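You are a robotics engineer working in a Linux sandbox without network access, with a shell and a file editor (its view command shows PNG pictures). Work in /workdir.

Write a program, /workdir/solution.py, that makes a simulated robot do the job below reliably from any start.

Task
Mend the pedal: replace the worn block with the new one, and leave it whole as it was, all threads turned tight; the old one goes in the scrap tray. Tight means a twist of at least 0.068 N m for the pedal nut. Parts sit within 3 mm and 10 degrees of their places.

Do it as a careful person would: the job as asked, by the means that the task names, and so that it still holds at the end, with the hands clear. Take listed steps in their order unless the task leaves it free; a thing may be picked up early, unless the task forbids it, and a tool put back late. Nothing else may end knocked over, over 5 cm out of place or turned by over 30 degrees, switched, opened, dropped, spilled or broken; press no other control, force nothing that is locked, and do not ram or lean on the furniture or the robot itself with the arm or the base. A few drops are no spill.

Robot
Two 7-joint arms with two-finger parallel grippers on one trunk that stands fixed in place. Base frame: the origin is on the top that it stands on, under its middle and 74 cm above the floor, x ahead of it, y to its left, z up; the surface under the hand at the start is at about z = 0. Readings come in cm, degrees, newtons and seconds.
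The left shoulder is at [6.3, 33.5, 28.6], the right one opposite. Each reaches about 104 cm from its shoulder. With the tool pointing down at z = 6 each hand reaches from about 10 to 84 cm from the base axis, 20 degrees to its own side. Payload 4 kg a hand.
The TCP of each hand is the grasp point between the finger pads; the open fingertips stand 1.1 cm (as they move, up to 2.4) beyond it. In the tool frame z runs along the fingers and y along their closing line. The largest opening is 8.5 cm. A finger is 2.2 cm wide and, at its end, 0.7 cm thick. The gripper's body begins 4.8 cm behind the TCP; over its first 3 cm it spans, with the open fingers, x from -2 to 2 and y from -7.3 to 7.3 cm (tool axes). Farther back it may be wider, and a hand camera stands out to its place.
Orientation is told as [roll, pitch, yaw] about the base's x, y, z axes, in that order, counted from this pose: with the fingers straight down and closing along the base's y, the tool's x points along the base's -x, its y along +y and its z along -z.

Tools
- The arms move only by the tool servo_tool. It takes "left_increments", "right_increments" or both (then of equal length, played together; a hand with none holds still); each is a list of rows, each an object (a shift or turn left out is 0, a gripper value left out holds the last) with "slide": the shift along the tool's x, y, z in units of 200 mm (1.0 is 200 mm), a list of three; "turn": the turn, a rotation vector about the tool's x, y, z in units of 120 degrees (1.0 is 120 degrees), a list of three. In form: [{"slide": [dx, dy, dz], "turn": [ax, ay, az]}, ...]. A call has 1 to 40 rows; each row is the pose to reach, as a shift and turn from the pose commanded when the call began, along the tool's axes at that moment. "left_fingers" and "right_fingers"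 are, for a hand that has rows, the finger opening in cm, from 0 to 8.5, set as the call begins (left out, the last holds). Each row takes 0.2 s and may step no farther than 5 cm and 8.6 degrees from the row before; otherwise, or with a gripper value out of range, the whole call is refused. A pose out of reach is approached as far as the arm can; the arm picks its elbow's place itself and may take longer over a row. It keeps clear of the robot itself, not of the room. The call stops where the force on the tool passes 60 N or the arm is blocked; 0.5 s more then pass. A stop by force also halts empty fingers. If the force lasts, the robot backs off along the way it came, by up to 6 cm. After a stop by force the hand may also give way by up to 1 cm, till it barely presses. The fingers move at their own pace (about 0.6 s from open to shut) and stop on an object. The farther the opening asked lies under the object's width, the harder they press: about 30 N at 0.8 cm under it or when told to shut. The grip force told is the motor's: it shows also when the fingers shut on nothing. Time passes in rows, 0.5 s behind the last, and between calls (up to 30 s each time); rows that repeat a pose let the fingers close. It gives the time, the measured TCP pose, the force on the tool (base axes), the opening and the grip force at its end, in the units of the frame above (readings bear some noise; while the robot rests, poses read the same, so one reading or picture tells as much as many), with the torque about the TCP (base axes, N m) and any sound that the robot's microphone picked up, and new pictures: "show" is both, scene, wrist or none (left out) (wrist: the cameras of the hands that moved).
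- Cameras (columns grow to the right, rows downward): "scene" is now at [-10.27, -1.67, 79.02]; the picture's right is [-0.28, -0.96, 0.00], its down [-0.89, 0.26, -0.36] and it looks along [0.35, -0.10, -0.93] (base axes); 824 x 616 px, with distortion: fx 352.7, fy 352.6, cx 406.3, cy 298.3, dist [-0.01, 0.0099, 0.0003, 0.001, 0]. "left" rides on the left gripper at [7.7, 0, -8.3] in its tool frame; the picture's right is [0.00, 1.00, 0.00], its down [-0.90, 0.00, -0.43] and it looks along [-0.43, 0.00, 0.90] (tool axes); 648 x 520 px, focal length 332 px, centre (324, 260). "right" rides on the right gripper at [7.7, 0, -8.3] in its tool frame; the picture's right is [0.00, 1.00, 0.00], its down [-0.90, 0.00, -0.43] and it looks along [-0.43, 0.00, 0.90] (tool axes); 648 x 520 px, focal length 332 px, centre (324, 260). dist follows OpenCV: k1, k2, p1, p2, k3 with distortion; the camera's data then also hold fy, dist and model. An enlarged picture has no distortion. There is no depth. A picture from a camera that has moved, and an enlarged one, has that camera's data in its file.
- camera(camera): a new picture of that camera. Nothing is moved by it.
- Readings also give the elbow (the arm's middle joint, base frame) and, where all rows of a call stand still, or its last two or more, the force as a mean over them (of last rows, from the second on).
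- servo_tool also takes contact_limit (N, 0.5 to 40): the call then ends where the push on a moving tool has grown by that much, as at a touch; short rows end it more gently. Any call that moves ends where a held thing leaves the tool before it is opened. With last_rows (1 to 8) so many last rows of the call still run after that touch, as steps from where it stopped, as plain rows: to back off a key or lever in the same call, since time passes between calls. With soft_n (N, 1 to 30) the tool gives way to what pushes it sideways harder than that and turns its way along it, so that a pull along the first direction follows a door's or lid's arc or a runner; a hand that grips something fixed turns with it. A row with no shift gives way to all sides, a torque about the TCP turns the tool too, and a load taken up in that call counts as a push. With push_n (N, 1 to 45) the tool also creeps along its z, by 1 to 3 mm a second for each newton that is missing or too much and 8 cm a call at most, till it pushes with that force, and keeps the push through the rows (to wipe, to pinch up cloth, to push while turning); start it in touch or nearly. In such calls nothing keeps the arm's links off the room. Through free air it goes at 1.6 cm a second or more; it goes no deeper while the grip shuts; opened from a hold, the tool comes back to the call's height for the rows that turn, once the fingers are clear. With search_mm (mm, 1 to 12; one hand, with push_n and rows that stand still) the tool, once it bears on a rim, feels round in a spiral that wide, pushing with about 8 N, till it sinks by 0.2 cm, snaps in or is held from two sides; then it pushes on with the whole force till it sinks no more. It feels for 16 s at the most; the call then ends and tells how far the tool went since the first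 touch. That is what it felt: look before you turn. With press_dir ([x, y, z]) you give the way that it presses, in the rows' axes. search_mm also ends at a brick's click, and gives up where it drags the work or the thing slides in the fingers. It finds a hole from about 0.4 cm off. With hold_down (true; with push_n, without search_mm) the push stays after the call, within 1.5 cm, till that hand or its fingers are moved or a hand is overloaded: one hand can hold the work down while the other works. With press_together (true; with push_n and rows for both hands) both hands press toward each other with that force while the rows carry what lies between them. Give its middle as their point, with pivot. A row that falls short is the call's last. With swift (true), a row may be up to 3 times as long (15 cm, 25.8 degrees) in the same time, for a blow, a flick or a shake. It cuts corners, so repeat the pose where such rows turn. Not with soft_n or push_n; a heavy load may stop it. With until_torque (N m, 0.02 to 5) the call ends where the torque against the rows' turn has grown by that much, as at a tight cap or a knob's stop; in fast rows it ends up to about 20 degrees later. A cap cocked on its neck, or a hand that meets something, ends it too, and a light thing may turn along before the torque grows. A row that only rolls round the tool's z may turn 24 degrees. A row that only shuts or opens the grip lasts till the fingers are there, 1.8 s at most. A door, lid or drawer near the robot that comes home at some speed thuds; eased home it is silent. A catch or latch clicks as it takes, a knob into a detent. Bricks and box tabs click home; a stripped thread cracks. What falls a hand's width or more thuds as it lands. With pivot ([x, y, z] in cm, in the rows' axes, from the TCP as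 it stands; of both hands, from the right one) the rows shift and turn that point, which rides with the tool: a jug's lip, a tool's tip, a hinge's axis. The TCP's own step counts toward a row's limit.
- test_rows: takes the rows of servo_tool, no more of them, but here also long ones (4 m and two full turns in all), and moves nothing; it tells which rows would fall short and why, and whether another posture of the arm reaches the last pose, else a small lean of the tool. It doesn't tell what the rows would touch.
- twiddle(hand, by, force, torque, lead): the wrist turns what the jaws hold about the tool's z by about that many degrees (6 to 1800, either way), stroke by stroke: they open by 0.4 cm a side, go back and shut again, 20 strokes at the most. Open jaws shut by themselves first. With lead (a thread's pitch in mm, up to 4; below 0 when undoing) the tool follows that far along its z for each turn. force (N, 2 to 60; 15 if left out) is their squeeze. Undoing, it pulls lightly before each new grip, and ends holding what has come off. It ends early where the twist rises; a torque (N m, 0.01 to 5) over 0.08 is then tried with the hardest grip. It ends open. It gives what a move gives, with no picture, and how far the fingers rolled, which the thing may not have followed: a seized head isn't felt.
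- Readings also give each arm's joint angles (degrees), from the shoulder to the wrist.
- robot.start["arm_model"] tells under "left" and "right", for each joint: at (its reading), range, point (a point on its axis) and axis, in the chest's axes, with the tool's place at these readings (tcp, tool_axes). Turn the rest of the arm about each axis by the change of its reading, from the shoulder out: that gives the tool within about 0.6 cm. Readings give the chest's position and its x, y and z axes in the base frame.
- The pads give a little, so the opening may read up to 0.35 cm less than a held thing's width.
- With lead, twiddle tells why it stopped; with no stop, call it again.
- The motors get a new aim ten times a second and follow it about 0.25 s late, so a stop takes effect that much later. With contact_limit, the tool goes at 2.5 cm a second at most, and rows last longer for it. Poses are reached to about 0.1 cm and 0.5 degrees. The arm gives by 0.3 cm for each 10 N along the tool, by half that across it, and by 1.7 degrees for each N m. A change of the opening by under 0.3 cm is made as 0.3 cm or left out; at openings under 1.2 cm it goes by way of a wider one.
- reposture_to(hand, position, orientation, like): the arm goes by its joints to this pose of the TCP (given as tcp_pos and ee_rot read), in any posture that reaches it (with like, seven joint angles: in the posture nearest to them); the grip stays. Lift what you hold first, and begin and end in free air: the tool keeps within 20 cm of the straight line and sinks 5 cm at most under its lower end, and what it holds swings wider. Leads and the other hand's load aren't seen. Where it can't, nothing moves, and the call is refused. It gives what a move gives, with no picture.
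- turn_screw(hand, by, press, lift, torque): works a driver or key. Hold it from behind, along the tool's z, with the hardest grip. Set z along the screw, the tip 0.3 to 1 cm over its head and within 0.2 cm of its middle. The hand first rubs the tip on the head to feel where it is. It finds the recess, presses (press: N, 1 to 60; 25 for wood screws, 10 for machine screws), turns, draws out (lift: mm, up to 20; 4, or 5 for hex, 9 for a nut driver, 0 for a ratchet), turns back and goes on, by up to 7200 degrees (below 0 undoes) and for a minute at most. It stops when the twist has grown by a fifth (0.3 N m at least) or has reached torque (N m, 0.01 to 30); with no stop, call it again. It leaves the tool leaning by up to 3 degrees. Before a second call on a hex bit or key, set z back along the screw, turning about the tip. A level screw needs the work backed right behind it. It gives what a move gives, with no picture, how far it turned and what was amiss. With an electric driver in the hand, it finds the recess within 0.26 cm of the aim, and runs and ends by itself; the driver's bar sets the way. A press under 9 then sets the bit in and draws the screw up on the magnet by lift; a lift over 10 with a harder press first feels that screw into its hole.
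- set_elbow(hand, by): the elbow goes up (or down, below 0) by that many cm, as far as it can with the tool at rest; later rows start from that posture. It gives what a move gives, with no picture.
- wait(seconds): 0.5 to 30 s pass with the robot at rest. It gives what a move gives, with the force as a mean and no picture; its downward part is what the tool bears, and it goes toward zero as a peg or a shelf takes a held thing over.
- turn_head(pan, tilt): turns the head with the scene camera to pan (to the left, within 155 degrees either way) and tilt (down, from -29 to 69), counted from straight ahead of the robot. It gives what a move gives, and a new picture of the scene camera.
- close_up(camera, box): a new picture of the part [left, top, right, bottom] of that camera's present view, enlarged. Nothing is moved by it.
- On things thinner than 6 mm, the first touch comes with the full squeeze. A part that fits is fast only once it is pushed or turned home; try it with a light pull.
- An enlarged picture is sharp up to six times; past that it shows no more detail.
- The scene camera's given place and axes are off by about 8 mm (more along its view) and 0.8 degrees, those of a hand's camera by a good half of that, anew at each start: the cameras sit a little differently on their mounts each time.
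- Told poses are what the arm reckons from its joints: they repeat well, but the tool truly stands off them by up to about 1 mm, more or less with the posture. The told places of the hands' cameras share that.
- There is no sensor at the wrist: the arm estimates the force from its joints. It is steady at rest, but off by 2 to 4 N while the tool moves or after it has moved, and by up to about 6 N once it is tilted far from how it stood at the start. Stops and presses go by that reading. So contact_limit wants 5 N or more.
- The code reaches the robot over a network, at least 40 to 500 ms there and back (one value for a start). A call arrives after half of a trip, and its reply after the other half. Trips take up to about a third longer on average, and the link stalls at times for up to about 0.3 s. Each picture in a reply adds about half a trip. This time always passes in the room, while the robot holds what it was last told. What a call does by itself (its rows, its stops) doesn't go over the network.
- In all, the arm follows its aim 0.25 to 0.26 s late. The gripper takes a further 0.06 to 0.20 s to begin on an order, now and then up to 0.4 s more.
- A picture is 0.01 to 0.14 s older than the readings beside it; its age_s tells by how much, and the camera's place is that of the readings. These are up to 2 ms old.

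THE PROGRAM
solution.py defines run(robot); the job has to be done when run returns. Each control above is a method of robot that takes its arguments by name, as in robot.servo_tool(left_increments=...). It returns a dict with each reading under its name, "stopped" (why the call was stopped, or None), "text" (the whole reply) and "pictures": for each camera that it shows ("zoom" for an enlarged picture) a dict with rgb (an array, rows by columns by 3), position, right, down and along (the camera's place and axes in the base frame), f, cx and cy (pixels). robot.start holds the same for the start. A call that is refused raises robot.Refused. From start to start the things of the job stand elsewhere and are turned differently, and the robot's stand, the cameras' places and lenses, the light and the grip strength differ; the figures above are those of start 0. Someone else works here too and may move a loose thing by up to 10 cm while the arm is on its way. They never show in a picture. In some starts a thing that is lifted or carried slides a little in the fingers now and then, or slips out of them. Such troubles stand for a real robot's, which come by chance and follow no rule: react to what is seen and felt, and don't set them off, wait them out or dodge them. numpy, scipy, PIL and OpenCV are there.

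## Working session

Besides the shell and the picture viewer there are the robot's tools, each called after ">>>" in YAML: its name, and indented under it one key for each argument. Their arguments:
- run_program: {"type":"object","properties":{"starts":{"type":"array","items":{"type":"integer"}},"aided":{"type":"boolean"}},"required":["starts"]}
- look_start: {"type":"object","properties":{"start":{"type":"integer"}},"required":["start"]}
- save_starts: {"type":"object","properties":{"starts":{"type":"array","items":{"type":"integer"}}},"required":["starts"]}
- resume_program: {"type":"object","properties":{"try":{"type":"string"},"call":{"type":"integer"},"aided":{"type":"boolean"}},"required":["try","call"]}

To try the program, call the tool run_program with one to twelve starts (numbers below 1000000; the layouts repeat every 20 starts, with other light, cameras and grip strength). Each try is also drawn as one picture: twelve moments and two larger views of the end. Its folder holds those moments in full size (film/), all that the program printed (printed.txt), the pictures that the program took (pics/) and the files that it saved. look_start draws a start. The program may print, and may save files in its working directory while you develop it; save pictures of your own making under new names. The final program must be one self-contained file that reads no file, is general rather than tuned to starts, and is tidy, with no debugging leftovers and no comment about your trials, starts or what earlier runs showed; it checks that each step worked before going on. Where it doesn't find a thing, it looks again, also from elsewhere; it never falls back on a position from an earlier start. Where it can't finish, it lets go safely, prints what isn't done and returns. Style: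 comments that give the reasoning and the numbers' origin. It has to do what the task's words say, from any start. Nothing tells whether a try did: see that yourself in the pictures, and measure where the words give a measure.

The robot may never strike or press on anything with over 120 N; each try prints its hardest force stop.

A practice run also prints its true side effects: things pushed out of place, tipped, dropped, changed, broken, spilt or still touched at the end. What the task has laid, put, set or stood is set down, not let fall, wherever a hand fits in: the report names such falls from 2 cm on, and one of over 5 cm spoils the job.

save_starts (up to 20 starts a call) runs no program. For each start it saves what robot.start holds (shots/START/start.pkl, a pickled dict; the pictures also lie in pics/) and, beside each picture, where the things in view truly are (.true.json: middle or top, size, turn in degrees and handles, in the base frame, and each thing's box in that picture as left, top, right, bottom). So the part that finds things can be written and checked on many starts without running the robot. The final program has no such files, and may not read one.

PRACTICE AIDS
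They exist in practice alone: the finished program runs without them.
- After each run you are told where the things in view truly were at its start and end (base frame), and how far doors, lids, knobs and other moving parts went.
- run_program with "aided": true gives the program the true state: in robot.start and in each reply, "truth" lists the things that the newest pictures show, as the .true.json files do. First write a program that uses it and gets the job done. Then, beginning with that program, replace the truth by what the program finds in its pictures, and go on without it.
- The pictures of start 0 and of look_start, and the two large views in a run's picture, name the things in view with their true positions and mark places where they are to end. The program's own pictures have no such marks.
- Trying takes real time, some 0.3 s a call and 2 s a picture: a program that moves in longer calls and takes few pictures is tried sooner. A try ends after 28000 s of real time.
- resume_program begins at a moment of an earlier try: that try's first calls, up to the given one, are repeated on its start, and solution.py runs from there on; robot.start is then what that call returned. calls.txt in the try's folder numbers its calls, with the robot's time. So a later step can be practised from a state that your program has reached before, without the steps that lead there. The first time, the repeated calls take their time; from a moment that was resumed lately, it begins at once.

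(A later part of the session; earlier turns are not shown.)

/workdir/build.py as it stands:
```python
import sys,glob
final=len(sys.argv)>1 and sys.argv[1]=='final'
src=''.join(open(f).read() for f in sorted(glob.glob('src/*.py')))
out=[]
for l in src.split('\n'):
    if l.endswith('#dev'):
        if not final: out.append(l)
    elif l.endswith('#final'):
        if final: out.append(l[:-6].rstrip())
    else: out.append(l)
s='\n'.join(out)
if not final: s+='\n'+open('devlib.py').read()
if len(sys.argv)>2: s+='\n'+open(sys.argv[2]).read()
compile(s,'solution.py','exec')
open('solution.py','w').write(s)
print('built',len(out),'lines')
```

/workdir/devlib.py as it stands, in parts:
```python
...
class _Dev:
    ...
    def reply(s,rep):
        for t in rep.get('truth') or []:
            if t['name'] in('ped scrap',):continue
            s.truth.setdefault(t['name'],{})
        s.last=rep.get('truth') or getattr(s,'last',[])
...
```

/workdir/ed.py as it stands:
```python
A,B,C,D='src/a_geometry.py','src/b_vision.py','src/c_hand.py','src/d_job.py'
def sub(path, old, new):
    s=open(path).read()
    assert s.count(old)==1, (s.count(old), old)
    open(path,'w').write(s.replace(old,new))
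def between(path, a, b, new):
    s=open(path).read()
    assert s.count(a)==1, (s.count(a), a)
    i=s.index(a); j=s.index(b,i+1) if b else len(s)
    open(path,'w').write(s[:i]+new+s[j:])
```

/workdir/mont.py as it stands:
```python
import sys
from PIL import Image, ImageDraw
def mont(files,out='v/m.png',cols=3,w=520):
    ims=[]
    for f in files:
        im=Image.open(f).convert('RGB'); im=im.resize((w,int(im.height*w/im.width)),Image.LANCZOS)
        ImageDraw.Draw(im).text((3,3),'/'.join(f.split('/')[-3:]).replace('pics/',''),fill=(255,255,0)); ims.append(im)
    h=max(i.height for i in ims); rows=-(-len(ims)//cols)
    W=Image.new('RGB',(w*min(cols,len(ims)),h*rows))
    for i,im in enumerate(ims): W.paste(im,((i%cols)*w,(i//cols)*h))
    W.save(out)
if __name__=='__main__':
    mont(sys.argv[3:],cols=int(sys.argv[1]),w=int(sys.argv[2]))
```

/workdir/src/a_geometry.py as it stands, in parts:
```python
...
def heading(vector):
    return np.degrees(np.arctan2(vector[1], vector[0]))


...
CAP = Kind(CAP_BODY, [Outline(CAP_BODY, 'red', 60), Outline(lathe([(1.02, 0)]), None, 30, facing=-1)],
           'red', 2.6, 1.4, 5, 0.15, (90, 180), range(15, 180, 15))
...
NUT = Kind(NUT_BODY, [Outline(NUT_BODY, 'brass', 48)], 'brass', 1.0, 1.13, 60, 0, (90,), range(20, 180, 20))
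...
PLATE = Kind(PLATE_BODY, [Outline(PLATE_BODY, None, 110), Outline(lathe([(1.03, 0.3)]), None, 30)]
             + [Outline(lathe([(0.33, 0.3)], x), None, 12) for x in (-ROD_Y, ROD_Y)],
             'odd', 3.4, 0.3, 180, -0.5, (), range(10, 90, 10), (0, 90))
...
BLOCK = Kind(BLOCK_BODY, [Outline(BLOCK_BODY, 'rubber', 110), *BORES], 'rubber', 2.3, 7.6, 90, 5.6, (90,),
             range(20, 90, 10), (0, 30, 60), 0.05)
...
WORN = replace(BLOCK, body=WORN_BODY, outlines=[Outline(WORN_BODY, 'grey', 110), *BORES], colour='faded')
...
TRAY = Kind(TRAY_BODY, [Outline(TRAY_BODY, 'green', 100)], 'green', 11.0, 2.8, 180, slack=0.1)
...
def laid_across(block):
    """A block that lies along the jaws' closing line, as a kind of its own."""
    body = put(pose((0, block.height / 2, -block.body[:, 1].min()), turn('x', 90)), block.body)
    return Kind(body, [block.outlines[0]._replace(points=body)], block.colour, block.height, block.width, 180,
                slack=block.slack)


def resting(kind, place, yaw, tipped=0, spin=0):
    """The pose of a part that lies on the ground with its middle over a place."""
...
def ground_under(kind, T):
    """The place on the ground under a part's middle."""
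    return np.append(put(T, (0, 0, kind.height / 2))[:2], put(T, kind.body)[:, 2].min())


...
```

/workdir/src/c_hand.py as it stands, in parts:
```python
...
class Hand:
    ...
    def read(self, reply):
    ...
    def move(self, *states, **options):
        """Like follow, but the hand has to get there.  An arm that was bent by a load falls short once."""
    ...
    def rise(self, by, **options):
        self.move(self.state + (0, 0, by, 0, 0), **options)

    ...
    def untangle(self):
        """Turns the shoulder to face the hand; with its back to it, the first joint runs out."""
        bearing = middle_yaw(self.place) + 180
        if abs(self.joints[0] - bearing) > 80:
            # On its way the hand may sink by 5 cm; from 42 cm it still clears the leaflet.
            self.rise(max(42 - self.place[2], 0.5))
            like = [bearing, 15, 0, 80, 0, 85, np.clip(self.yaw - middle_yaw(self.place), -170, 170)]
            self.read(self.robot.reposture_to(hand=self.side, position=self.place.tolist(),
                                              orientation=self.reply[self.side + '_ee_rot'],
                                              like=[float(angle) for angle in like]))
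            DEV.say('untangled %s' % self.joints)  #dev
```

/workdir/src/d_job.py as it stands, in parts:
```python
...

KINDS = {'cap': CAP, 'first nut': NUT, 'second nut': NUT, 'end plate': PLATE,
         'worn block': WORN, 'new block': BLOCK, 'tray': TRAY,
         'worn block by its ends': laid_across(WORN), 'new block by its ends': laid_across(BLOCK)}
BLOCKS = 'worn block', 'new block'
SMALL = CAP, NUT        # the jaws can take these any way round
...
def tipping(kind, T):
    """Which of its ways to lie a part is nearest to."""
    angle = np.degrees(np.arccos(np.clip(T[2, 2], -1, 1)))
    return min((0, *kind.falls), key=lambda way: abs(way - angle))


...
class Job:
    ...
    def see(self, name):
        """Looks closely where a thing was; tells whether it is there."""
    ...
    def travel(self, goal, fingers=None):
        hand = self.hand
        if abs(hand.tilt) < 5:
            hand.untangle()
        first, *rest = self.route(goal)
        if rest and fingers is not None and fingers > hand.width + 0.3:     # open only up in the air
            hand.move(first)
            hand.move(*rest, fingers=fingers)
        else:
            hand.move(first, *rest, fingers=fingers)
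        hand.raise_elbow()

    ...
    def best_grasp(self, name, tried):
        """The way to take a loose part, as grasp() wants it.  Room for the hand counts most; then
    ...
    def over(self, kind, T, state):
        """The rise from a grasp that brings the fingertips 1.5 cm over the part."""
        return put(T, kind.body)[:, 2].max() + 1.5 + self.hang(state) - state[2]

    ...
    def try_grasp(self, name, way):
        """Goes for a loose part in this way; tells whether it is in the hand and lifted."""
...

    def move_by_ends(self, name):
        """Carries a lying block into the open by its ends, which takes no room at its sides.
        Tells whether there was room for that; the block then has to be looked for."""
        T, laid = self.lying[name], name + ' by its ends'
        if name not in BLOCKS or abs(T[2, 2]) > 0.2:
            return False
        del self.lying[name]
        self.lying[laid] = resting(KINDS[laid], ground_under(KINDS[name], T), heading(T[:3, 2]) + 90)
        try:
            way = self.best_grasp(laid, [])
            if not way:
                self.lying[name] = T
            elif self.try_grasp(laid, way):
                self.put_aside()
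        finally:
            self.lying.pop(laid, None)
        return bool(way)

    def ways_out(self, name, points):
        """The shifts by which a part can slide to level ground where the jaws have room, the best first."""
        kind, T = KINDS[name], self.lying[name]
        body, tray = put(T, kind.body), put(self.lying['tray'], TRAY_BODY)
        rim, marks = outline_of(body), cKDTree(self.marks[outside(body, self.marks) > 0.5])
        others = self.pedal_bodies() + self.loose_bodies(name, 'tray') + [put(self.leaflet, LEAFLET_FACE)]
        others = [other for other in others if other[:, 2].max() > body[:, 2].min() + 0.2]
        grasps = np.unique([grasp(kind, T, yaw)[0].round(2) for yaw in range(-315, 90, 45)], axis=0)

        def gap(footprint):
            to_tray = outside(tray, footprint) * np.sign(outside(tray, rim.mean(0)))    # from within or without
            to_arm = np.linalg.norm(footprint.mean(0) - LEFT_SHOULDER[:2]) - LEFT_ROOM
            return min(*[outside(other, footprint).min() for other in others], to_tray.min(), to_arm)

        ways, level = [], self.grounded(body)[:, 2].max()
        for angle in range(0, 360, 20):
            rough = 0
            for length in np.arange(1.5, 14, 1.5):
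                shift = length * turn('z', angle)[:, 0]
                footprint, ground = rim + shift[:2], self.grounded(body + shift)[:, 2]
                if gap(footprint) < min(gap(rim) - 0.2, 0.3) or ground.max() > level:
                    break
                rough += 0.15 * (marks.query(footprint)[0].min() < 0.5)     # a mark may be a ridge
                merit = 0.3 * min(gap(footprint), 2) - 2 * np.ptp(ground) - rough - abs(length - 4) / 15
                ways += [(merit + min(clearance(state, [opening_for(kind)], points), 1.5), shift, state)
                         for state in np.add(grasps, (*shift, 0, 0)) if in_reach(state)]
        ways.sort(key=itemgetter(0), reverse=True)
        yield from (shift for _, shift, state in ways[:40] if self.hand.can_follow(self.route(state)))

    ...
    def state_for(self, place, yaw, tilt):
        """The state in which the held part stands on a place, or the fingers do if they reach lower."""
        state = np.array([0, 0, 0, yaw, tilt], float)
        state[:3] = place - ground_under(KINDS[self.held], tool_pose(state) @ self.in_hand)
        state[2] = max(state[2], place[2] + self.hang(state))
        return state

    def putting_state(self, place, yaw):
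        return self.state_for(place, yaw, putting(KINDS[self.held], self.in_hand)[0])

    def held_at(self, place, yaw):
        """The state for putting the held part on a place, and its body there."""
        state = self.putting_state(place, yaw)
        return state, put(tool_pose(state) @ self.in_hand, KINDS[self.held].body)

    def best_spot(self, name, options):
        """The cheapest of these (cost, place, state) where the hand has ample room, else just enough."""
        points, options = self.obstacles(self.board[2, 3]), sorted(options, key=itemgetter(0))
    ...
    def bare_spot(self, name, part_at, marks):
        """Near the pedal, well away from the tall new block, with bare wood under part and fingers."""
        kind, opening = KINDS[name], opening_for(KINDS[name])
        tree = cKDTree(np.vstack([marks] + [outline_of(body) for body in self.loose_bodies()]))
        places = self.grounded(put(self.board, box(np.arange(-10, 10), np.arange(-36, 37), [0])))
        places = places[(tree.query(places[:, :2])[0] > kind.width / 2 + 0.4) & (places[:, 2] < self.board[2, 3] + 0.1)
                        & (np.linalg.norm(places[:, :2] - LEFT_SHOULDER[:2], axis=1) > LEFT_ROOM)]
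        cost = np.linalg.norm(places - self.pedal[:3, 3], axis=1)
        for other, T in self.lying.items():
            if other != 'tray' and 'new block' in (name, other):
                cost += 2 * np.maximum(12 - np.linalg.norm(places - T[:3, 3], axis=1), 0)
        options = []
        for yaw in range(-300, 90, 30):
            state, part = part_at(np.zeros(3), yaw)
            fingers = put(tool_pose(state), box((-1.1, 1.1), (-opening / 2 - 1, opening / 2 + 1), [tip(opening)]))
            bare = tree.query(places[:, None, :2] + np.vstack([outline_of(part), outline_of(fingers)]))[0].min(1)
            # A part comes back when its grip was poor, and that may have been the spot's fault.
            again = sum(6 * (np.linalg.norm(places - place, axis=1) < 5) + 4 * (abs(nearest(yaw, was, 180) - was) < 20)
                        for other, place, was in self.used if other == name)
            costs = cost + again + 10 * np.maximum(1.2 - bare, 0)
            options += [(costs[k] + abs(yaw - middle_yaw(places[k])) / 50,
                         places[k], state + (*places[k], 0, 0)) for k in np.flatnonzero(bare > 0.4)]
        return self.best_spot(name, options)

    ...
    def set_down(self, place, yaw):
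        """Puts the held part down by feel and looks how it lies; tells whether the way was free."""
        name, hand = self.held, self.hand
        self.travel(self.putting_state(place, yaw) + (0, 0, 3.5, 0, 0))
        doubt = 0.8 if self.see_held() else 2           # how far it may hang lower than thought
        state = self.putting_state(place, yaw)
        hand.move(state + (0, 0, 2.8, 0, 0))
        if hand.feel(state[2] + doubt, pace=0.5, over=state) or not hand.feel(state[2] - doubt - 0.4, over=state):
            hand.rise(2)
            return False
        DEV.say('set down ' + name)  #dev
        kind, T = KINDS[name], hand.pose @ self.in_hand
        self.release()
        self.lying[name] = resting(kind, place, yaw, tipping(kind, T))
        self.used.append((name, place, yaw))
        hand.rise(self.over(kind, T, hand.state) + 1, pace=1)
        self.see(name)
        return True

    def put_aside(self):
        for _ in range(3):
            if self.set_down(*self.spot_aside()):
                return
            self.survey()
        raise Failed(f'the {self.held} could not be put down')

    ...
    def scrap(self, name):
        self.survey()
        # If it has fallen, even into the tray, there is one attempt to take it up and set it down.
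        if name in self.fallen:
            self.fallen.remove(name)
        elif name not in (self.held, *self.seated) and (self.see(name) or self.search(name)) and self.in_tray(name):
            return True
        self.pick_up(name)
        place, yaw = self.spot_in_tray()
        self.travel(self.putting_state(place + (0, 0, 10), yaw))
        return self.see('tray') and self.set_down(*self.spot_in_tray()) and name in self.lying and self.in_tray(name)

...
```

```bash
cd /workdir && n=$(grep -n 'INJECT 2' runs/048_start8/log.txt | cut -d: -f1); tail -n +$n runs/048_start8/log.txt | grep -v 'doubt\|fit#' | sed 's/rubber block.*worn block/worn/' | uniq -c | cut -c1-200 | head -60
```

```text
      1 INJECT 2 share 0.20 -> worn block [37.8, -4.5, 2.1] y-108 t90 | pedal [33.5  3. ]
      1       truth scrap tray [33.5, -13.3, 2.3] y-91 t0
      6       truth worn [37.8, -4.5, 2.1] y-108 t90
      1    grasp worn block by its ends [  37.5   -5.3    2.2 -108.7   15. ] 0.34999999999999987 0 merit 1.3
      2       truth 
      1 [ 744.8] touched ground, error 0.05: p [37.57 -5.26  2.22] yaw -108.5 tilt 15.2 w 8.52 F [1.9 1.2 0.5] el [30.49, -23.41, 61.42]  
      1 [ 746.7] closed on worn block by its ends: p [37.53 -5.21  2.65] yaw -108.4 tilt 15.3 w 7.33 F [0.6 0.3 6.3] el [30.3, -23.69, 61.7]  
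      1    MOVED worn block [37.8 -4.5  2.1] -> [37.8 -4.5  4.2] y-108 t90 at 748.8 tcp [37.57, -5.25, 4.73]
      1    spot for worn block by its ends [ 34.8 -25.7   1.7 -90.   15.3] need 2
      1    MOVED worn block [37.8 -4.5  4.2] -> [ 34.8 -24.9   4.6] y-90 t90 at 755.1 tcp [34.78, -25.65, 5.17]
      1       in hand [0.21 0.   1.81] rot [ -0.  -15.3   0. ] -> [ 0.15 -0.01  1.84] rot [ -0.  -15.4   0. ] q 0.64 truth 
      1    SLIDSEEN worn block by its ends [-1.08 -0.13  2.2 ] rot [ -0.  -36.3   0.1] q 0.95 after 0.64 
      1    MOVED worn block [ 34.9 -24.6   4.1] -> [ 35.  -24.5   1.6] y-90 t90 at 764.0 tcp [34.92, -25.38, 1.9]
      1 [ 765.5] set down worn block by its ends: p [ 34.93 -25.4    1.9 ] yaw -90.3 tilt 36.2 w 7.33 F [ 1.6 -0.1  1.4] el [27.9, -58.9, 53.5]  
      1       truth 
      7       truth worn [35.0, -24.0, 1.2] y-90 t90
      1    grasp worn block by its ends [ 34.8 -22.7   1.2 -90.4   0. ] 0.7 0 merit 2.5
      2       truth 
      1 [ 811.7] touched ground, error 2.45: p [ 36.96 -22.62   3.45] yaw -90.0 tilt -0.1 w 8.52 F [ 1.3 -0.1  0.9] el [29.6, -32.1, 63.39]  
      7       truth worn [35.0, -24.0, 1.2] y-90 t90
      1    grasp worn block by its ends [ 34.8 -22.7   1.2 -90.3   0. ] 0.7 0 merit 2.5
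      2       truth 
      1 [ 856.0] touched ground, error 2.43: p [ 36.9  -22.62   3.43] yaw -90.3 tilt 0.1 w 8.52 F [0.7 0.9 0. ] el [29.69, -32.52, 63.41]  
      7       truth worn [35.0, -24.0, 1.2] y-90 t90
      1    grasp worn block by its ends [ 34.8 -22.7   1.2 -90.6   0. ] 0.7 0 merit 2.4
      2       truth 
      1 [ 902.4] touched ground, error 2.45: p [ 37.51 -22.65   3.44] yaw -90.0 tilt 0.0 w 8.52 F [0.5 0.3 1.1] el [29.98, -32.91, 63.11]  
      8       truth worn [35.0, -24.0, 1.2] y-90 t90
      1    grasp worn block by its ends [ 35.5 -22.7   1.2 -90.2   0. ] 0.7 0 merit 2.5
      2       truth 
      1 [ 949.7] touched ground, error 2.44: p [ 36.76 -22.64   3.43] yaw -90.4 tilt 0.3 w 8.52 F [ 0.7 -0.1  0.3] el [29.69, -32.91, 63.31]  
      7       truth worn [35.0, -24.0, 1.2] y-90 t90
      1    grasp worn block by its ends [ 34.8 -22.7   1.2 -90.5   0. ] 0.7 0 merit 2.5
      2       truth 
      1 [ 993.5] touched ground, error 2.44: p [ 36.92 -22.58   3.43] yaw -90.1 tilt -0.1 w 8.52 F [1.4 0.  0.4] el [29.91, -32.8, 63.19]  
     10       truth worn [35.0, -24.0, 1.2] y-90 t90
      1    grasp worn block by its ends [ 34.8 -22.7   1.3 -90.5   0. ] 0.7 0 merit 2.4
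      2       truth 
      1 [1046.5] touched ground, error 2.51: p [ 36.68 -22.68   3.46] yaw -90.6 tilt 0.1 w 8.52 F [0.6 0.1 1.1] el [29.78, -33.0, 63.3]  
      7       truth worn [35.0, -24.0, 1.2] y-90 t90
      1    grasp worn block by its ends [ 34.8 -22.7   1.2 -90.8   0. ] 0.7 0 merit 2.4
      2       truth 
      1 [1091.4] touched ground, error 2.45: p [ 36.4  -22.64   3.42] yaw -90.7 tilt -0.4 w 8.52 F [1.7 0.8 0.4] el [29.72, -32.49, 63.41]  
      1    TROUBLE pick_up <- scrap <- persist <run_path>.Failed: the worn block could not be picked up
      1       truth scrap tray [33.5, -13.3, 2.3] y-91 t0
      8       truth worn [35.0, -24.0, 1.2] y-90 t90
      1    grasp worn block by its ends [ 34.7 -22.7   1.3 -90.7   0. ] 0.7 0 merit 2.5
      2       truth 
      1 [1143.4] touched ground, error 2.44: p [ 36.93 -22.64   3.44] yaw -90.4 tilt 0.0 w 8.52 F [1.  0.2 0.4] el [29.88, -32.9, 63.18]  
      6       truth worn [35.0, -24.0, 1.2] y-90 t90
      1    grasp worn block by its ends [ 34.8 -22.7   1.2 -90.7   0. ] 0.7 0 merit 2.5
      2       truth 
      1 [1184.4] touched ground, error 2.44: p [ 36.93 -22.69   3.44] yaw -90.6 tilt 0.1 w 8.52 F [ 1.   0.4 -0.3] el [29.91, -33.0, 63.21]  
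      7       truth worn [34.9, -24.0, 1.2] y-90 t90
      1    grasp worn block by its ends [ 34.8 -22.7   1.2 -90.5   0. ] 0.7 0 merit 2.5
      2       truth 
      1 [1230.4] touched ground, error 2.48: p [ 37.33 -22.57   3.45] yaw -90.6 tilt -0.1 w 8.52 F [ 1.4  0.5 -0.6] el [29.92, -32.81, 63.21]  
      7       truth worn [35.0, -24.0, 1.2] y-90 t90
      1    grasp worn block by its ends [ 34.8 -22.7   1.3 -90.8   0. ] 0.7 0 merit 2.4
      2       truth 
```

```bash
cd /workdir && n=$(grep -n '811.7' runs/048_start8/log.txt | cut -d: -f1); sed -n "$((n-14)),${n}p" runs/048_start8/log.txt | cut -c1-150
```

```text
      fit#384 WORN q 0.18 seen 0.78 at [28.81 25.42  4.89] yaw -156.6 tilt 46.4
         doubt 0.30
      fit#385 WORN q 0.38 seen 0.70 at [26.99 25.99  4.79] yaw 150.4 tilt 60.8
         doubt 0.30
      fit#386 WORN q 0.15 seen 0.80 at [27.   25.3   5.12] yaw -134.3 tilt 63.6
         doubt 0.30
      fit#387 WORN q 0.46 seen 0.70 at [34.27 25.31  5.08] yaw 89.5 tilt 82.7
         doubt 0.30
      truth rubber block [33.6, 6.3, 9.4] y-90 t0 | new block [38.7, 19.0, 4.7] y76 t0 | worn block [35.0, -24.0, 1.2] y-90 t90
   grasp worn block by its ends [ 34.8 -22.7   1.2 -90.4   0. ] 0.7 0 merit 2.5
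      fit#388 kind q 0.74 seen 1.00 at [ 3.547e+01 -2.175e+01  1.000e-02] yaw 89.7 tilt 5.0
      truth 
      fit#389 kind q 0.65 seen 0.95 at [ 3.705e+01 -2.194e+01  1.000e-02] yaw 89.7 tilt 0.7
      truth 
[ 811.7] touched ground, error 2.45: p [ 36.96 -22.62   3.45] yaw -90.0 tilt -0.1 w 8.52 F [ 1.3 -0.1  0.9] el [29.6, -32.1, 63.39]  
```

```bash
cd /workdir && python3 mont.py 2 1200 runs/048_start8/f388_*.jpg runs/048_start8/f389_*.jpg; n=$(grep -n '765.5' runs/048_start8/log.txt | cut -d: -f1); sed -n "$((n)),$((n+30))p" runs/048_start8/log.txt | cut -c1-120 | grep -v doubt
```

```text
[ 765.5] set down worn block by its ends: p [ 34.93 -25.4    1.9 ] yaw -90.3 tilt 36.2 w 7.33 F [ 1.6 -0.1  1.4] el [27.
      fit#324 kind q 0.98 seen 1.00 at [ 34.91 -23.95   0.11] yaw 89.7 tilt 0.4
      truth 
      fit#325 WORN q 0.44 seen 0.90 at [47.36  4.42 -0.  ] yaw 84.6 tilt 0.7
      fit#326 WORN q 0.52 seen 0.80 at [44.4  10.61  1.1 ] yaw 9.3 tilt 89.1
      fit#327 WORN q 0.37 seen 0.90 at [43.69  3.81  2.64] yaw -5.5 tilt 18.9
      fit#328 WORN q 0.54 seen 0.90 at [44.78  7.62  0.22] yaw -55.7 tilt 36.2
      fit#329 WORN q 0.47 seen 0.90 at [47.51  8.48  0.63] yaw 99.3 tilt 40.1
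      fit#330 WORN q 0.60 seen 0.90 at [44.33  4.79  1.2 ] yaw -72.3 tilt 51.8
      fit#331 WORN q 0.43 seen 0.90 at [44.37  8.58  1.15] yaw 73.1 tilt 67.2
      fit#332 WORN q 0.45 seen 0.80 at [44.76 10.89  1.2 ] yaw 24.4 tilt 85.3
      fit#333 WORN q 0.25 seen 0.80 at [50.77  4.54  1.18] yaw 89.5 tilt 94.3
      truth rubber block [33.6, 6.3, 9.4] y-90 t0 | new block [38.7, 19.0, 4.7] y76 t0 | worn block [35.0, -24.0, 1.2] y
      fit#334 WORN q 0.42 seen 0.90 at [46.07  4.4   3.7 ] yaw -4.0 tilt 0.8
      fit#335 WORN q 0.48 seen 0.80 at [43.33 10.45  4.8 ] yaw -59.1 tilt 91.4
      fit#336 WORN q 0.48 seen 0.90 at [42.97  4.08  5.12] yaw -1.5 tilt 24.8
      fit#337 WORN q 0.52 seen 0.90 at [42.81  3.16  6.03] yaw -2.0 tilt 35.5
      fit#338 WORN q 0.31 seen 0.90 at [42.56  4.53  4.5 ] yaw 179.6 tilt 43.0
```

View /workdir/v/m.png

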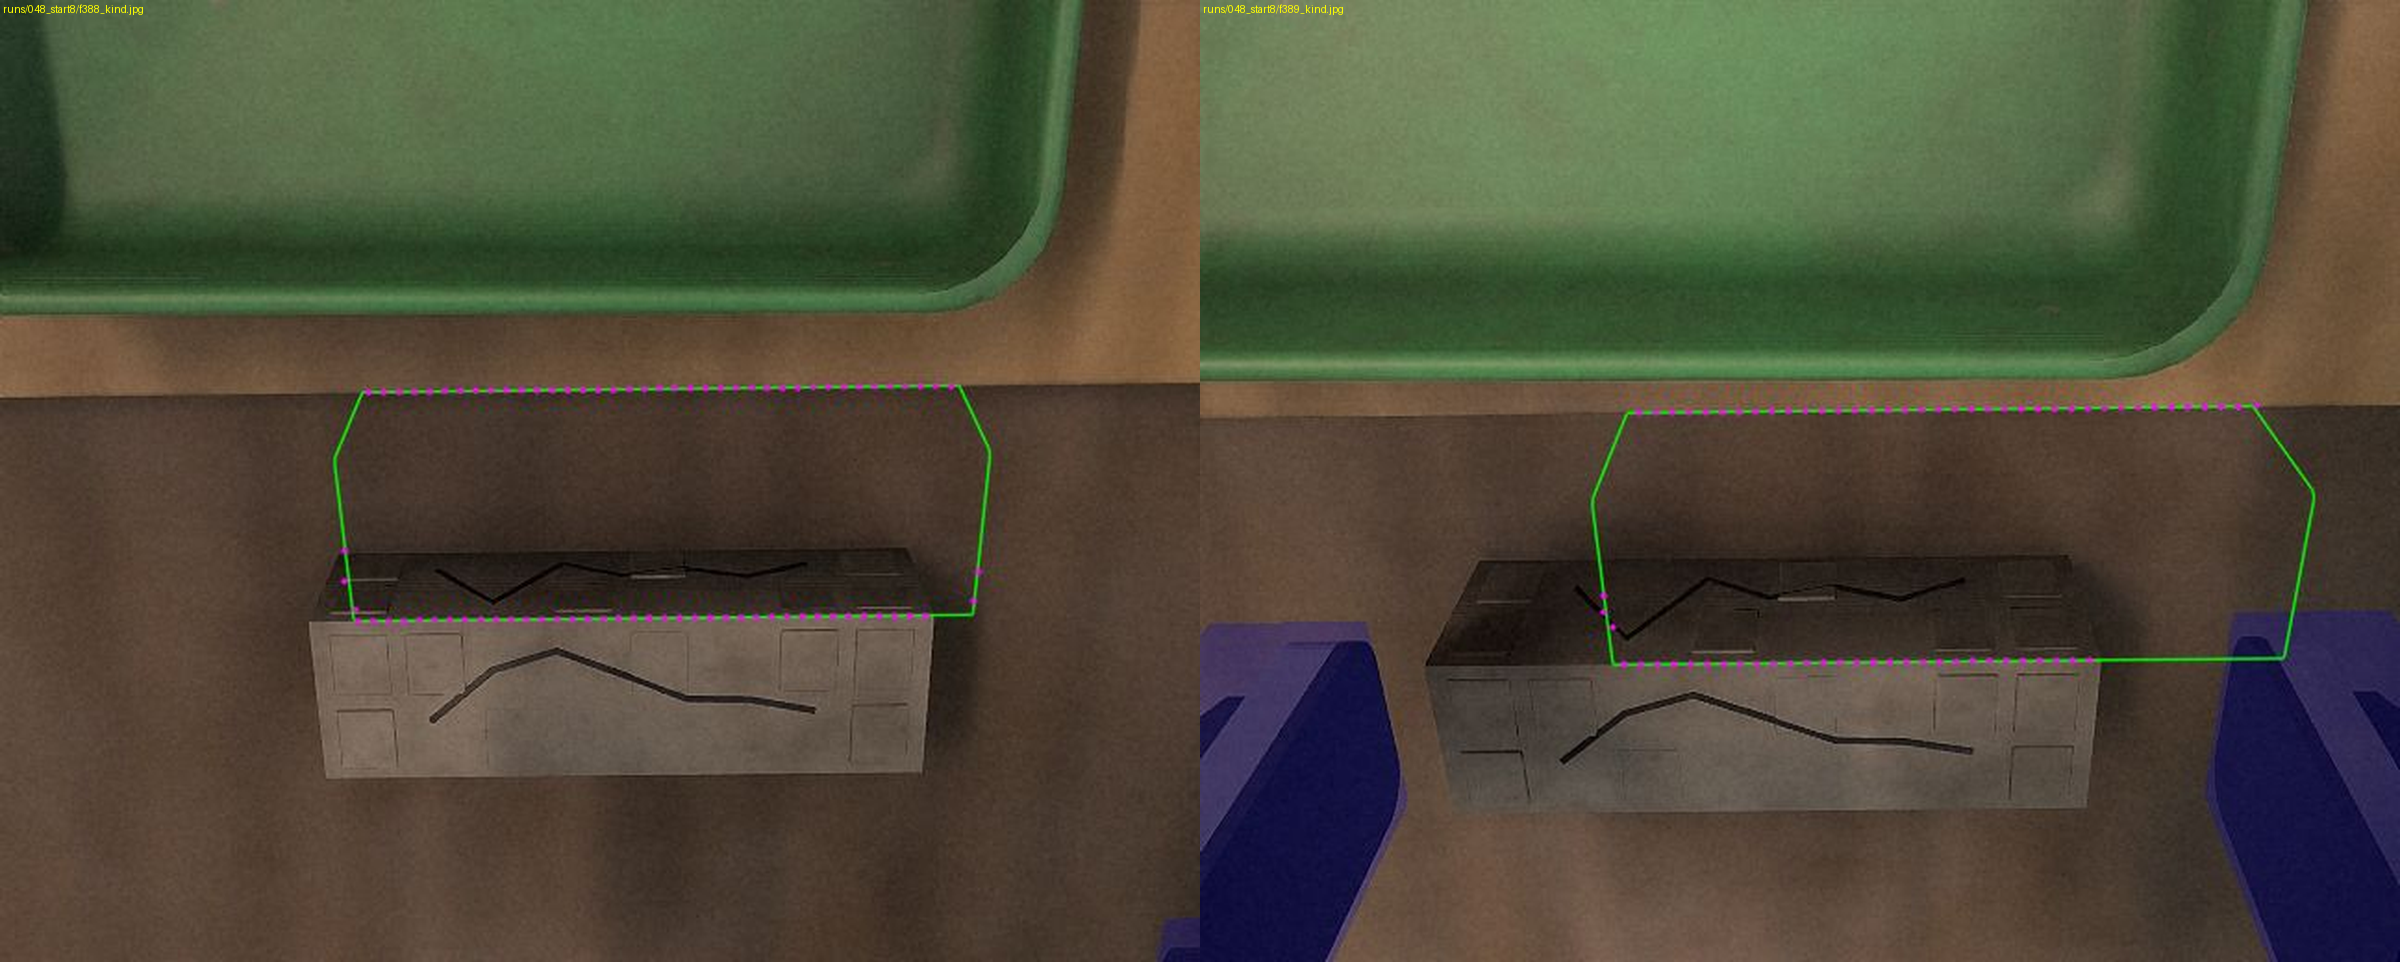

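```bash
cd /workdir && cp -r src src_v7 && cat > /tmp/e.py <<'EOF'
from ed import *
sub(D,"""KINDS = {'cap': CAP, 'first nut': NUT, 'second nut': NUT, 'end plate': PLATE,
         'worn block': WORN, 'new block': BLOCK, 'tray': TRAY,
         'worn block by its ends': laid_across(WORN), 'new block by its ends': laid_across(BLOCK)}
""","""BY_ENDS = ' by its ends'
KINDS = {'cap': CAP, 'first nut': NUT, 'second nut': NUT, 'end plate': PLATE,
         'worn block': WORN, 'new block': BLOCK, 'tray': TRAY,
         'worn block' + BY_ENDS: laid_across(WORN), 'new block' + BY_ENDS: laid_across(BLOCK)}
""")
between(D,"    def move_by_ends(self, name):","    def ways_out(",'''    def move_by_ends(self, name):
        """Carries a lying block into the open by its ends, which takes no room at its sides.
        Tells whether there was room for that."""
        T, laid = self.lying[name], name + BY_ENDS
        if name not in BLOCKS or abs(T[2, 2]) > 0.2:
            return False
        del self.lying[name]
        self.lying[laid] = resting(KINDS[laid], ground_under(KINDS[name], T), heading(T[:3, 2]) + 90)
        try:
            way = self.best_grasp(laid, [])
            taken = way and self.try_grasp(laid, way)
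        finally:
            if self.lying.pop(laid, None) is not None:
                self.lying[name] = T
        if taken:
            self.put_aside()
        return bool(way)

''')
sub(D,"""            costs = cost + again + 10 * np.maximum(1.2 - bare, 0)
""","""            costs = cost + again + 10 * np.maximum(margin - bare, 0)
""")
sub(D,"""        options = []
        for yaw in range(-300, 90, 30):
""","""        options, margin = [], 3 if name.endswith(BY_ENDS) else 1.2      # it will be taken by its sides next
        for yaw in range(-300, 90, 30):
""")
sub(D,"""        state = self.putting_state(place, yaw)
        hand.move(state + (0, 0, 2.8, 0, 0))
""","""        state = self.putting_state(place, yaw)
        if abs(state[4] - hand.tilt) > 15:              # it has swung so far that the place may no longer do
            return False
        hand.move(state + (0, 0, 2.8, 0, 0))
""")
sub(D,"""        self.lying[name] = resting(kind, place, yaw, tipping(kind, T))
        self.used.append((name, place, yaw))
        hand.rise(self.over(kind, T, hand.state) + 1, pace=1)
        self.see(name)
""","""        self.used.append((name, place, yaw))
        lies = resting(BLOCK, place, yaw + 90, 90) if name.endswith(BY_ENDS) else resting(kind, place, yaw, tipping(kind, T))
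        name = name.removesuffix(BY_ENDS)
        self.lying[name] = lies
        hand.rise(self.over(kind, T, hand.state) + 1, pace=1)
        self.see(name)
""")
sub(D,"""        self.travel(self.putting_state(place + (0, 0, 10), yaw))
""","""        self.travel(self.state_for(place + (0, 0, 10), yaw, 0))
""")
sub(D,"""        if abs(hand.tilt) < 5:
            hand.untangle()
""","""        if abs(hand.tilt) < 5 and not self.held:    # with a load the robot won't change its posture
            hand.untangle()
""")
sub(C,"""            self.read(self.robot.reposture_to(hand=self.side, position=self.place.tolist(),
                                              orientation=self.reply[self.side + '_ee_rot'],
                                              like=[float(angle) for angle in like]))
""","""            with suppress(self.robot.Refused):      # it can be tried again from the next place
                self.read(self.robot.reposture_to(hand=self.side, position=self.place.tolist(),
                                                  orientation=self.reply[self.side + '_ee_rot'],
                                                  like=[float(angle) for angle in like]))
""")
EOF
python3 /tmp/e.py && (echo "SEED=2; COUNT=5"; cat drop_worn.py) > /tmp/x.py && python3 build.py dev /tmp/x.py
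```

```text
built 1808 lines
```

>>> run_program:
  starts: [11,16,2,10,0,17]
  aided: true

```text
start 11: the program ran to its end; ended at 646 s after 331 calls; force stops 0; side effects: none; picture: runs/053_start11/film.png
truly, at the start (base frame, cm): rubber block middle [23.5, 11.3, 9.4], turned -90.0 degrees; new block middle [31.2, 17.9, 4.7], turned 37.0 degrees; end plate middle [23.5, 8.0, 13.3], turned -90.0 degrees; pedal nut middle [23.5, 11.3, 14.0], turned -90.0 degrees; pedal nut middle [23.5, 4.7, 14.0], turned -90.0 degrees; pedal cap middle [23.5, 8.0, 14.2], turned -90.0 degrees; worn block middle [23.5, 4.7, 9.4], turned -90.0 degrees; ped scrap top [23.0, -8.5, 1.3], turned -90.0 degrees; pedal leaflet middle [51.1, 3.3, 13.3], turned -86.0 degrees; scrap tray middle [23.0, -8.5, 2.3], turned -90.0 degrees; pedal body middle [23.5, 8.0, 7.5], turned -90.0 degrees; pedal board middle [23.0, 8.0, 0.8], turned -90.0 degrees
truly, at the end (base frame, cm): rubber block middle [23.5, 11.3, 9.4], turned -90.0 degrees; new block middle [31.2, 17.9, 4.7], turned 37.0 degrees; end plate middle [17.9, 19.0, 1.1], turned -60.0 degrees; pedal nut middle [28.8, 25.0, 1.5], turned 180.0 degrees; pedal nut middle [29.0, 29.1, 1.5], turned 179.0 degrees; pedal cap middle [22.9, 27.0, 1.6], turned -120.0 degrees; worn block middle [30.1, 38.1, 1.2], turned -162.0 degrees; ped scrap top [23.4, -8.3, 1.3], turned -91.0 degrees; pedal body middle [23.5, 8.0, 7.5], turned -90.0 degrees; pedal board middle [23.0, 8.0, 0.8], turned -90.0 degrees; pedal leaflet middle [51.1, 3.3, 13.3], turned -86.0 degrees
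Stopped the arm did not get where it was sent

start 16: the program ran to its end; ended at 1233 s after 619 calls; force stops 0; side effects: ped worn was dropped, not set down; picture: runs/053_start16/film.png
truly, at the start (base frame, cm): rubber block middle [23.5, 1.3, 9.4], turned -90.0 degrees; new block middle [30.7, -4.2, 4.7], turned 109.0 degrees; end plate middle [23.5, -2.0, 13.3], turned -90.0 degrees; pedal nut middle [23.5, 1.3, 14.0], turned -90.0 degrees; pedal nut middle [23.5, -5.3, 14.0], turned -90.0 degrees; pedal cap middle [23.5, -2.0, 14.2], turned -90.0 degrees; worn block middle [23.5, -5.3, 9.4], turned -90.0 degrees; ped scrap top [23.0, -18.5, 1.3], turned -90.0 degrees; pedal leaflet middle [48.2, -5.8, 13.3], turned -90.0 degrees; pedal body middle [23.5, -2.0, 7.5], turned -90.0 degrees; scrap tray middle [23.0, -18.5, 2.3], turned -90.0 degrees; pedal board middle [23.0, -2.0, 0.8], turned -90.0 degrees
truly, at the end (base frame, cm): rubber block middle [23.5, 1.3, 9.4], turned -90.0 degrees; new block middle [30.7, -4.2, 4.7], turned 109.0 degrees; end plate middle [18.0, 13.1, 1.1], turned -60.0 degrees; pedal nut middle [15.0, 6.1, 1.5], turned 90.0 degrees; pedal nut middle [25.0, 16.1, 1.5], turned 30.0 degrees; pedal cap middle [29.0, 10.1, 1.6], turned -180.0 degrees; worn block middle [23.2, -19.2, 2.5], turned 153.0 degrees; ped scrap top [23.1, -19.2, 1.3], turned -91.0 degrees; pedal body middle [23.5, -2.0, 7.5], turned -90.0 degrees; pedal leaflet middle [48.2, -5.8, 13.3], turned -90.0 degrees; pedal board middle [23.0, -2.0, 0.8], turned -90.0 degrees; scrap tray middle [23.1, -19.2, 2.3], turned -91.0 degrees
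The pedal is fine

start 2: the program ran to its end; ended at 842 s after 455 calls; force stops 0; side effects: ped worn was dropped, not set down; picture: runs/053_start2/film.png
truly, at the start (base frame, cm): rubber block middle [28.5, 6.3, 9.4], turned -90.0 degrees; new block middle [35.2, 3.7, 4.7], turned 100.0 degrees; end plate middle [28.5, 3.0, 13.3], turned -90.0 degrees; pedal nut middle [28.5, 6.3, 14.0], turned -90.0 degrees; pedal nut middle [28.5, -0.3, 14.0], turned -90.0 degrees; pedal cap middle [28.5, 3.0, 14.2], turned -90.0 degrees; worn block middle [28.5, -0.3, 9.4], turned -90.0 degrees; ped scrap top [28.0, -13.5, 1.3], turned -90.0 degrees; pedal leaflet middle [53.2, 8.8, 13.3], turned -100.0 degrees; scrap tray middle [28.0, -13.5, 2.3], turned -90.0 degrees; pedal body middle [28.5, 3.0, 7.5], turned -90.0 degrees; pedal board middle [28.0, 3.0, 0.8], turned -90.0 degrees
truly, at the end (base frame, cm): rubber block middle [28.4, 6.2, 9.4], turned -90.0 degrees; new block middle [35.2, 3.7, 4.7], turned 100.0 degrees; end plate middle [22.8, 16.0, 1.1], turned -120.0 degrees; pedal nut middle [33.8, 22.0, 1.5], turned -31.0 degrees; pedal nut middle [28.7, 21.0, 1.5], turned 31.0 degrees; pedal cap middle [33.8, 15.9, 1.6], turned -150.0 degrees; worn block middle [27.9, -13.0, 5.1], turned 88.0 degrees; ped scrap top [29.5, -12.9, 1.3], turned -91.0 degrees; pedal body middle [28.4, 2.9, 7.5], turned -90.0 degrees; pedal leaflet middle [53.2, 8.8, 13.3], turned -100.0 degrees; pedal board middle [28.0, 3.0, 0.8], turned -90.0 degrees; scrap tray middle [29.5, -12.9, 2.3], turned -91.0 degrees
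The pedal is fine

start 10: the program ran to its end; ended at 904 s after 441 calls; force stops 0; side effects: ped worn was dropped, not set down; picture: runs/053_start10/film.png
truly, at the start (base frame, cm): rubber block middle [23.5, 11.3, 9.4], turned -90.0 degrees; new block middle [29.2, 19.1, 4.7], turned -31.0 degrees; end plate middle [23.5, 8.0, 13.3], turned -90.0 degrees; pedal nut middle [23.5, 11.3, 14.0], turned -90.0 degrees; pedal nut middle [23.5, 4.7, 14.0], turned -90.0 degrees; pedal cap middle [23.5, 8.0, 14.2], turned -90.0 degrees; worn block middle [23.5, 4.7, 9.4], turned -90.0 degrees; ped scrap top [23.0, -8.5, 1.3], turned -90.0 degrees; pedal leaflet middle [47.5, 1.2, 13.3], turned -88.0 degrees; scrap tray middle [23.0, -8.5, 2.3], turned -90.0 degrees; pedal body middle [23.5, 8.0, 7.5], turned -90.0 degrees; pedal board middle [23.0, 8.0, 0.8], turned -90.0 degrees
truly, at the end (base frame, cm): rubber block middle [23.5, 11.3, 9.4], turned -90.0 degrees; new block middle [29.2, 19.1, 4.7], turned -31.0 degrees; end plate middle [18.1, 22.0, 1.1], turned -60.0 degrees; pedal nut middle [31.9, -20.9, 0.6], turned 150.0 degrees; pedal nut middle [27.1, 26.0, 1.5], turned -120.0 degrees; pedal cap middle [23.0, 28.0, 1.6], turned -90.0 degrees; worn block middle [23.1, -8.4, 2.5], turned 169.0 degrees; ped scrap top [23.1, -8.4, 1.3], turned -89.0 degrees; pedal body middle [23.5, 8.0, 7.5], turned -90.0 degrees; pedal leaflet middle [47.5, 1.2, 13.3], turned -88.0 degrees; pedal board middle [23.0, 8.0, 0.8], turned -90.0 degrees; scrap tray middle [23.1, -8.4, 2.3], turned -89.0 degrees
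The pedal is fine

start 0: the program ran to its end; ended at 926 s after 463 calls; force stops 0; side effects: ped worn was dropped, not set down; picture: runs/053_start0/film.png
truly, at the start (base frame, cm): rubber block middle [23.5, 11.3, 9.4], turned -90.0 degrees; new block middle [31.2, 9.4, 4.7], turned -78.0 degrees; end plate middle [23.5, 8.0, 13.3], turned -90.0 degrees; pedal nut middle [23.5, 11.3, 14.0], turned -90.0 degrees; pedal nut middle [23.5, 4.7, 14.0], turned -90.0 degrees; pedal cap middle [23.5, 8.0, 14.2], turned -90.0 degrees; worn block middle [23.5, 4.7, 9.4], turned -90.0 degrees; ped scrap top [23.0, -8.5, 1.3], turned -90.0 degrees; pedal leaflet middle [51.1, 2.3, 13.3], turned -91.0 degrees; scrap tray middle [23.0, -8.5, 2.3], turned -90.0 degrees; pedal body middle [23.5, 8.0, 7.5], turned -90.0 degrees
truly, at the end (base frame, cm): rubber block middle [23.5, 11.2, 9.4], turned -90.0 degrees; new block middle [31.2, 9.4, 4.7], turned -78.0 degrees; end plate middle [18.0, 19.1, 1.1], turned -60.0 degrees; pedal nut middle [29.9, 27.1, 1.5], turned -61.0 degrees; pedal nut middle [24.9, 26.0, 1.5], turned -31.0 degrees; pedal cap middle [29.0, 21.0, 1.6], turned -171.0 degrees; worn block middle [23.9, -7.8, 5.1], turned -97.0 degrees; ped scrap top [24.2, -7.0, 1.3], turned -91.0 degrees; pedal body middle [23.5, 7.9, 7.5], turned -90.0 degrees; pedal leaflet middle [51.1, 2.3, 13.3], turned -91.0 degrees; pedal board middle [23.0, 8.0, 0.8], turned -90.0 degrees; scrap tray middle [24.2, -7.0, 2.3], turned -91.0 degrees
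The pedal is fine

start 17: the program ran to its end; ended at 922 s after 447 calls; force stops 0; side effects: ped worn was dropped, not set down; picture: runs/053_start17/film.png
truly, at the start (base frame, cm): rubber block middle [28.5, 6.3, 9.4], turned -90.0 degrees; new block middle [31.7, 19.4, 4.7], turned 78.0 degrees; end plate middle [28.5, 3.0, 13.3], turned -90.0 degrees; pedal nut middle [28.5, 6.3, 14.0], turned -90.0 degrees; pedal nut middle [28.5, -0.3, 14.0], turned -90.0 degrees; pedal cap middle [28.5, 3.0, 14.2], turned -90.0 degrees; worn block middle [28.5, -0.3, 9.4], turned -90.0 degrees; ped scrap top [25.9, -10.0, 1.3], turned -89.0 degrees; pedal leaflet middle [55.6, -6.3, 13.3], turned -90.0 degrees; scrap tray middle [25.9, -10.0, 2.3], turned -89.0 degrees; pedal body middle [28.5, 3.0, 7.5], turned -90.0 degrees; pedal board middle [28.0, 3.0, 0.8], turned -90.0 degrees
truly, at the end (base frame, cm): rubber block middle [28.4, 6.3, 9.4], turned -90.0 degrees; new block middle [31.7, 19.4, 4.7], turned 78.0 degrees; end plate middle [23.0, 15.1, 1.1], turned -119.0 degrees; pedal nut middle [26.0, 30.0, 0.6], turned -30.0 degrees; pedal nut middle [35.9, -13.9, 1.5], turned -30.0 degrees; pedal cap middle [35.9, -8.0, 1.6], turned -180.0 degrees; worn block middle [26.0, -10.0, 2.5], turned -20.0 degrees; ped scrap top [25.8, -10.0, 1.3], turned -84.0 degrees; pedal body middle [28.5, 3.0, 7.5], turned -90.0 degrees; pedal board middle [28.0, 3.0, 0.8], turned -90.0 degrees; pedal leaflet middle [55.6, -6.3, 13.3], turned -90.0 degrees; scrap tray middle [25.8, -10.0, 2.3], turned -84.0 degrees
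The pedal is fine
```

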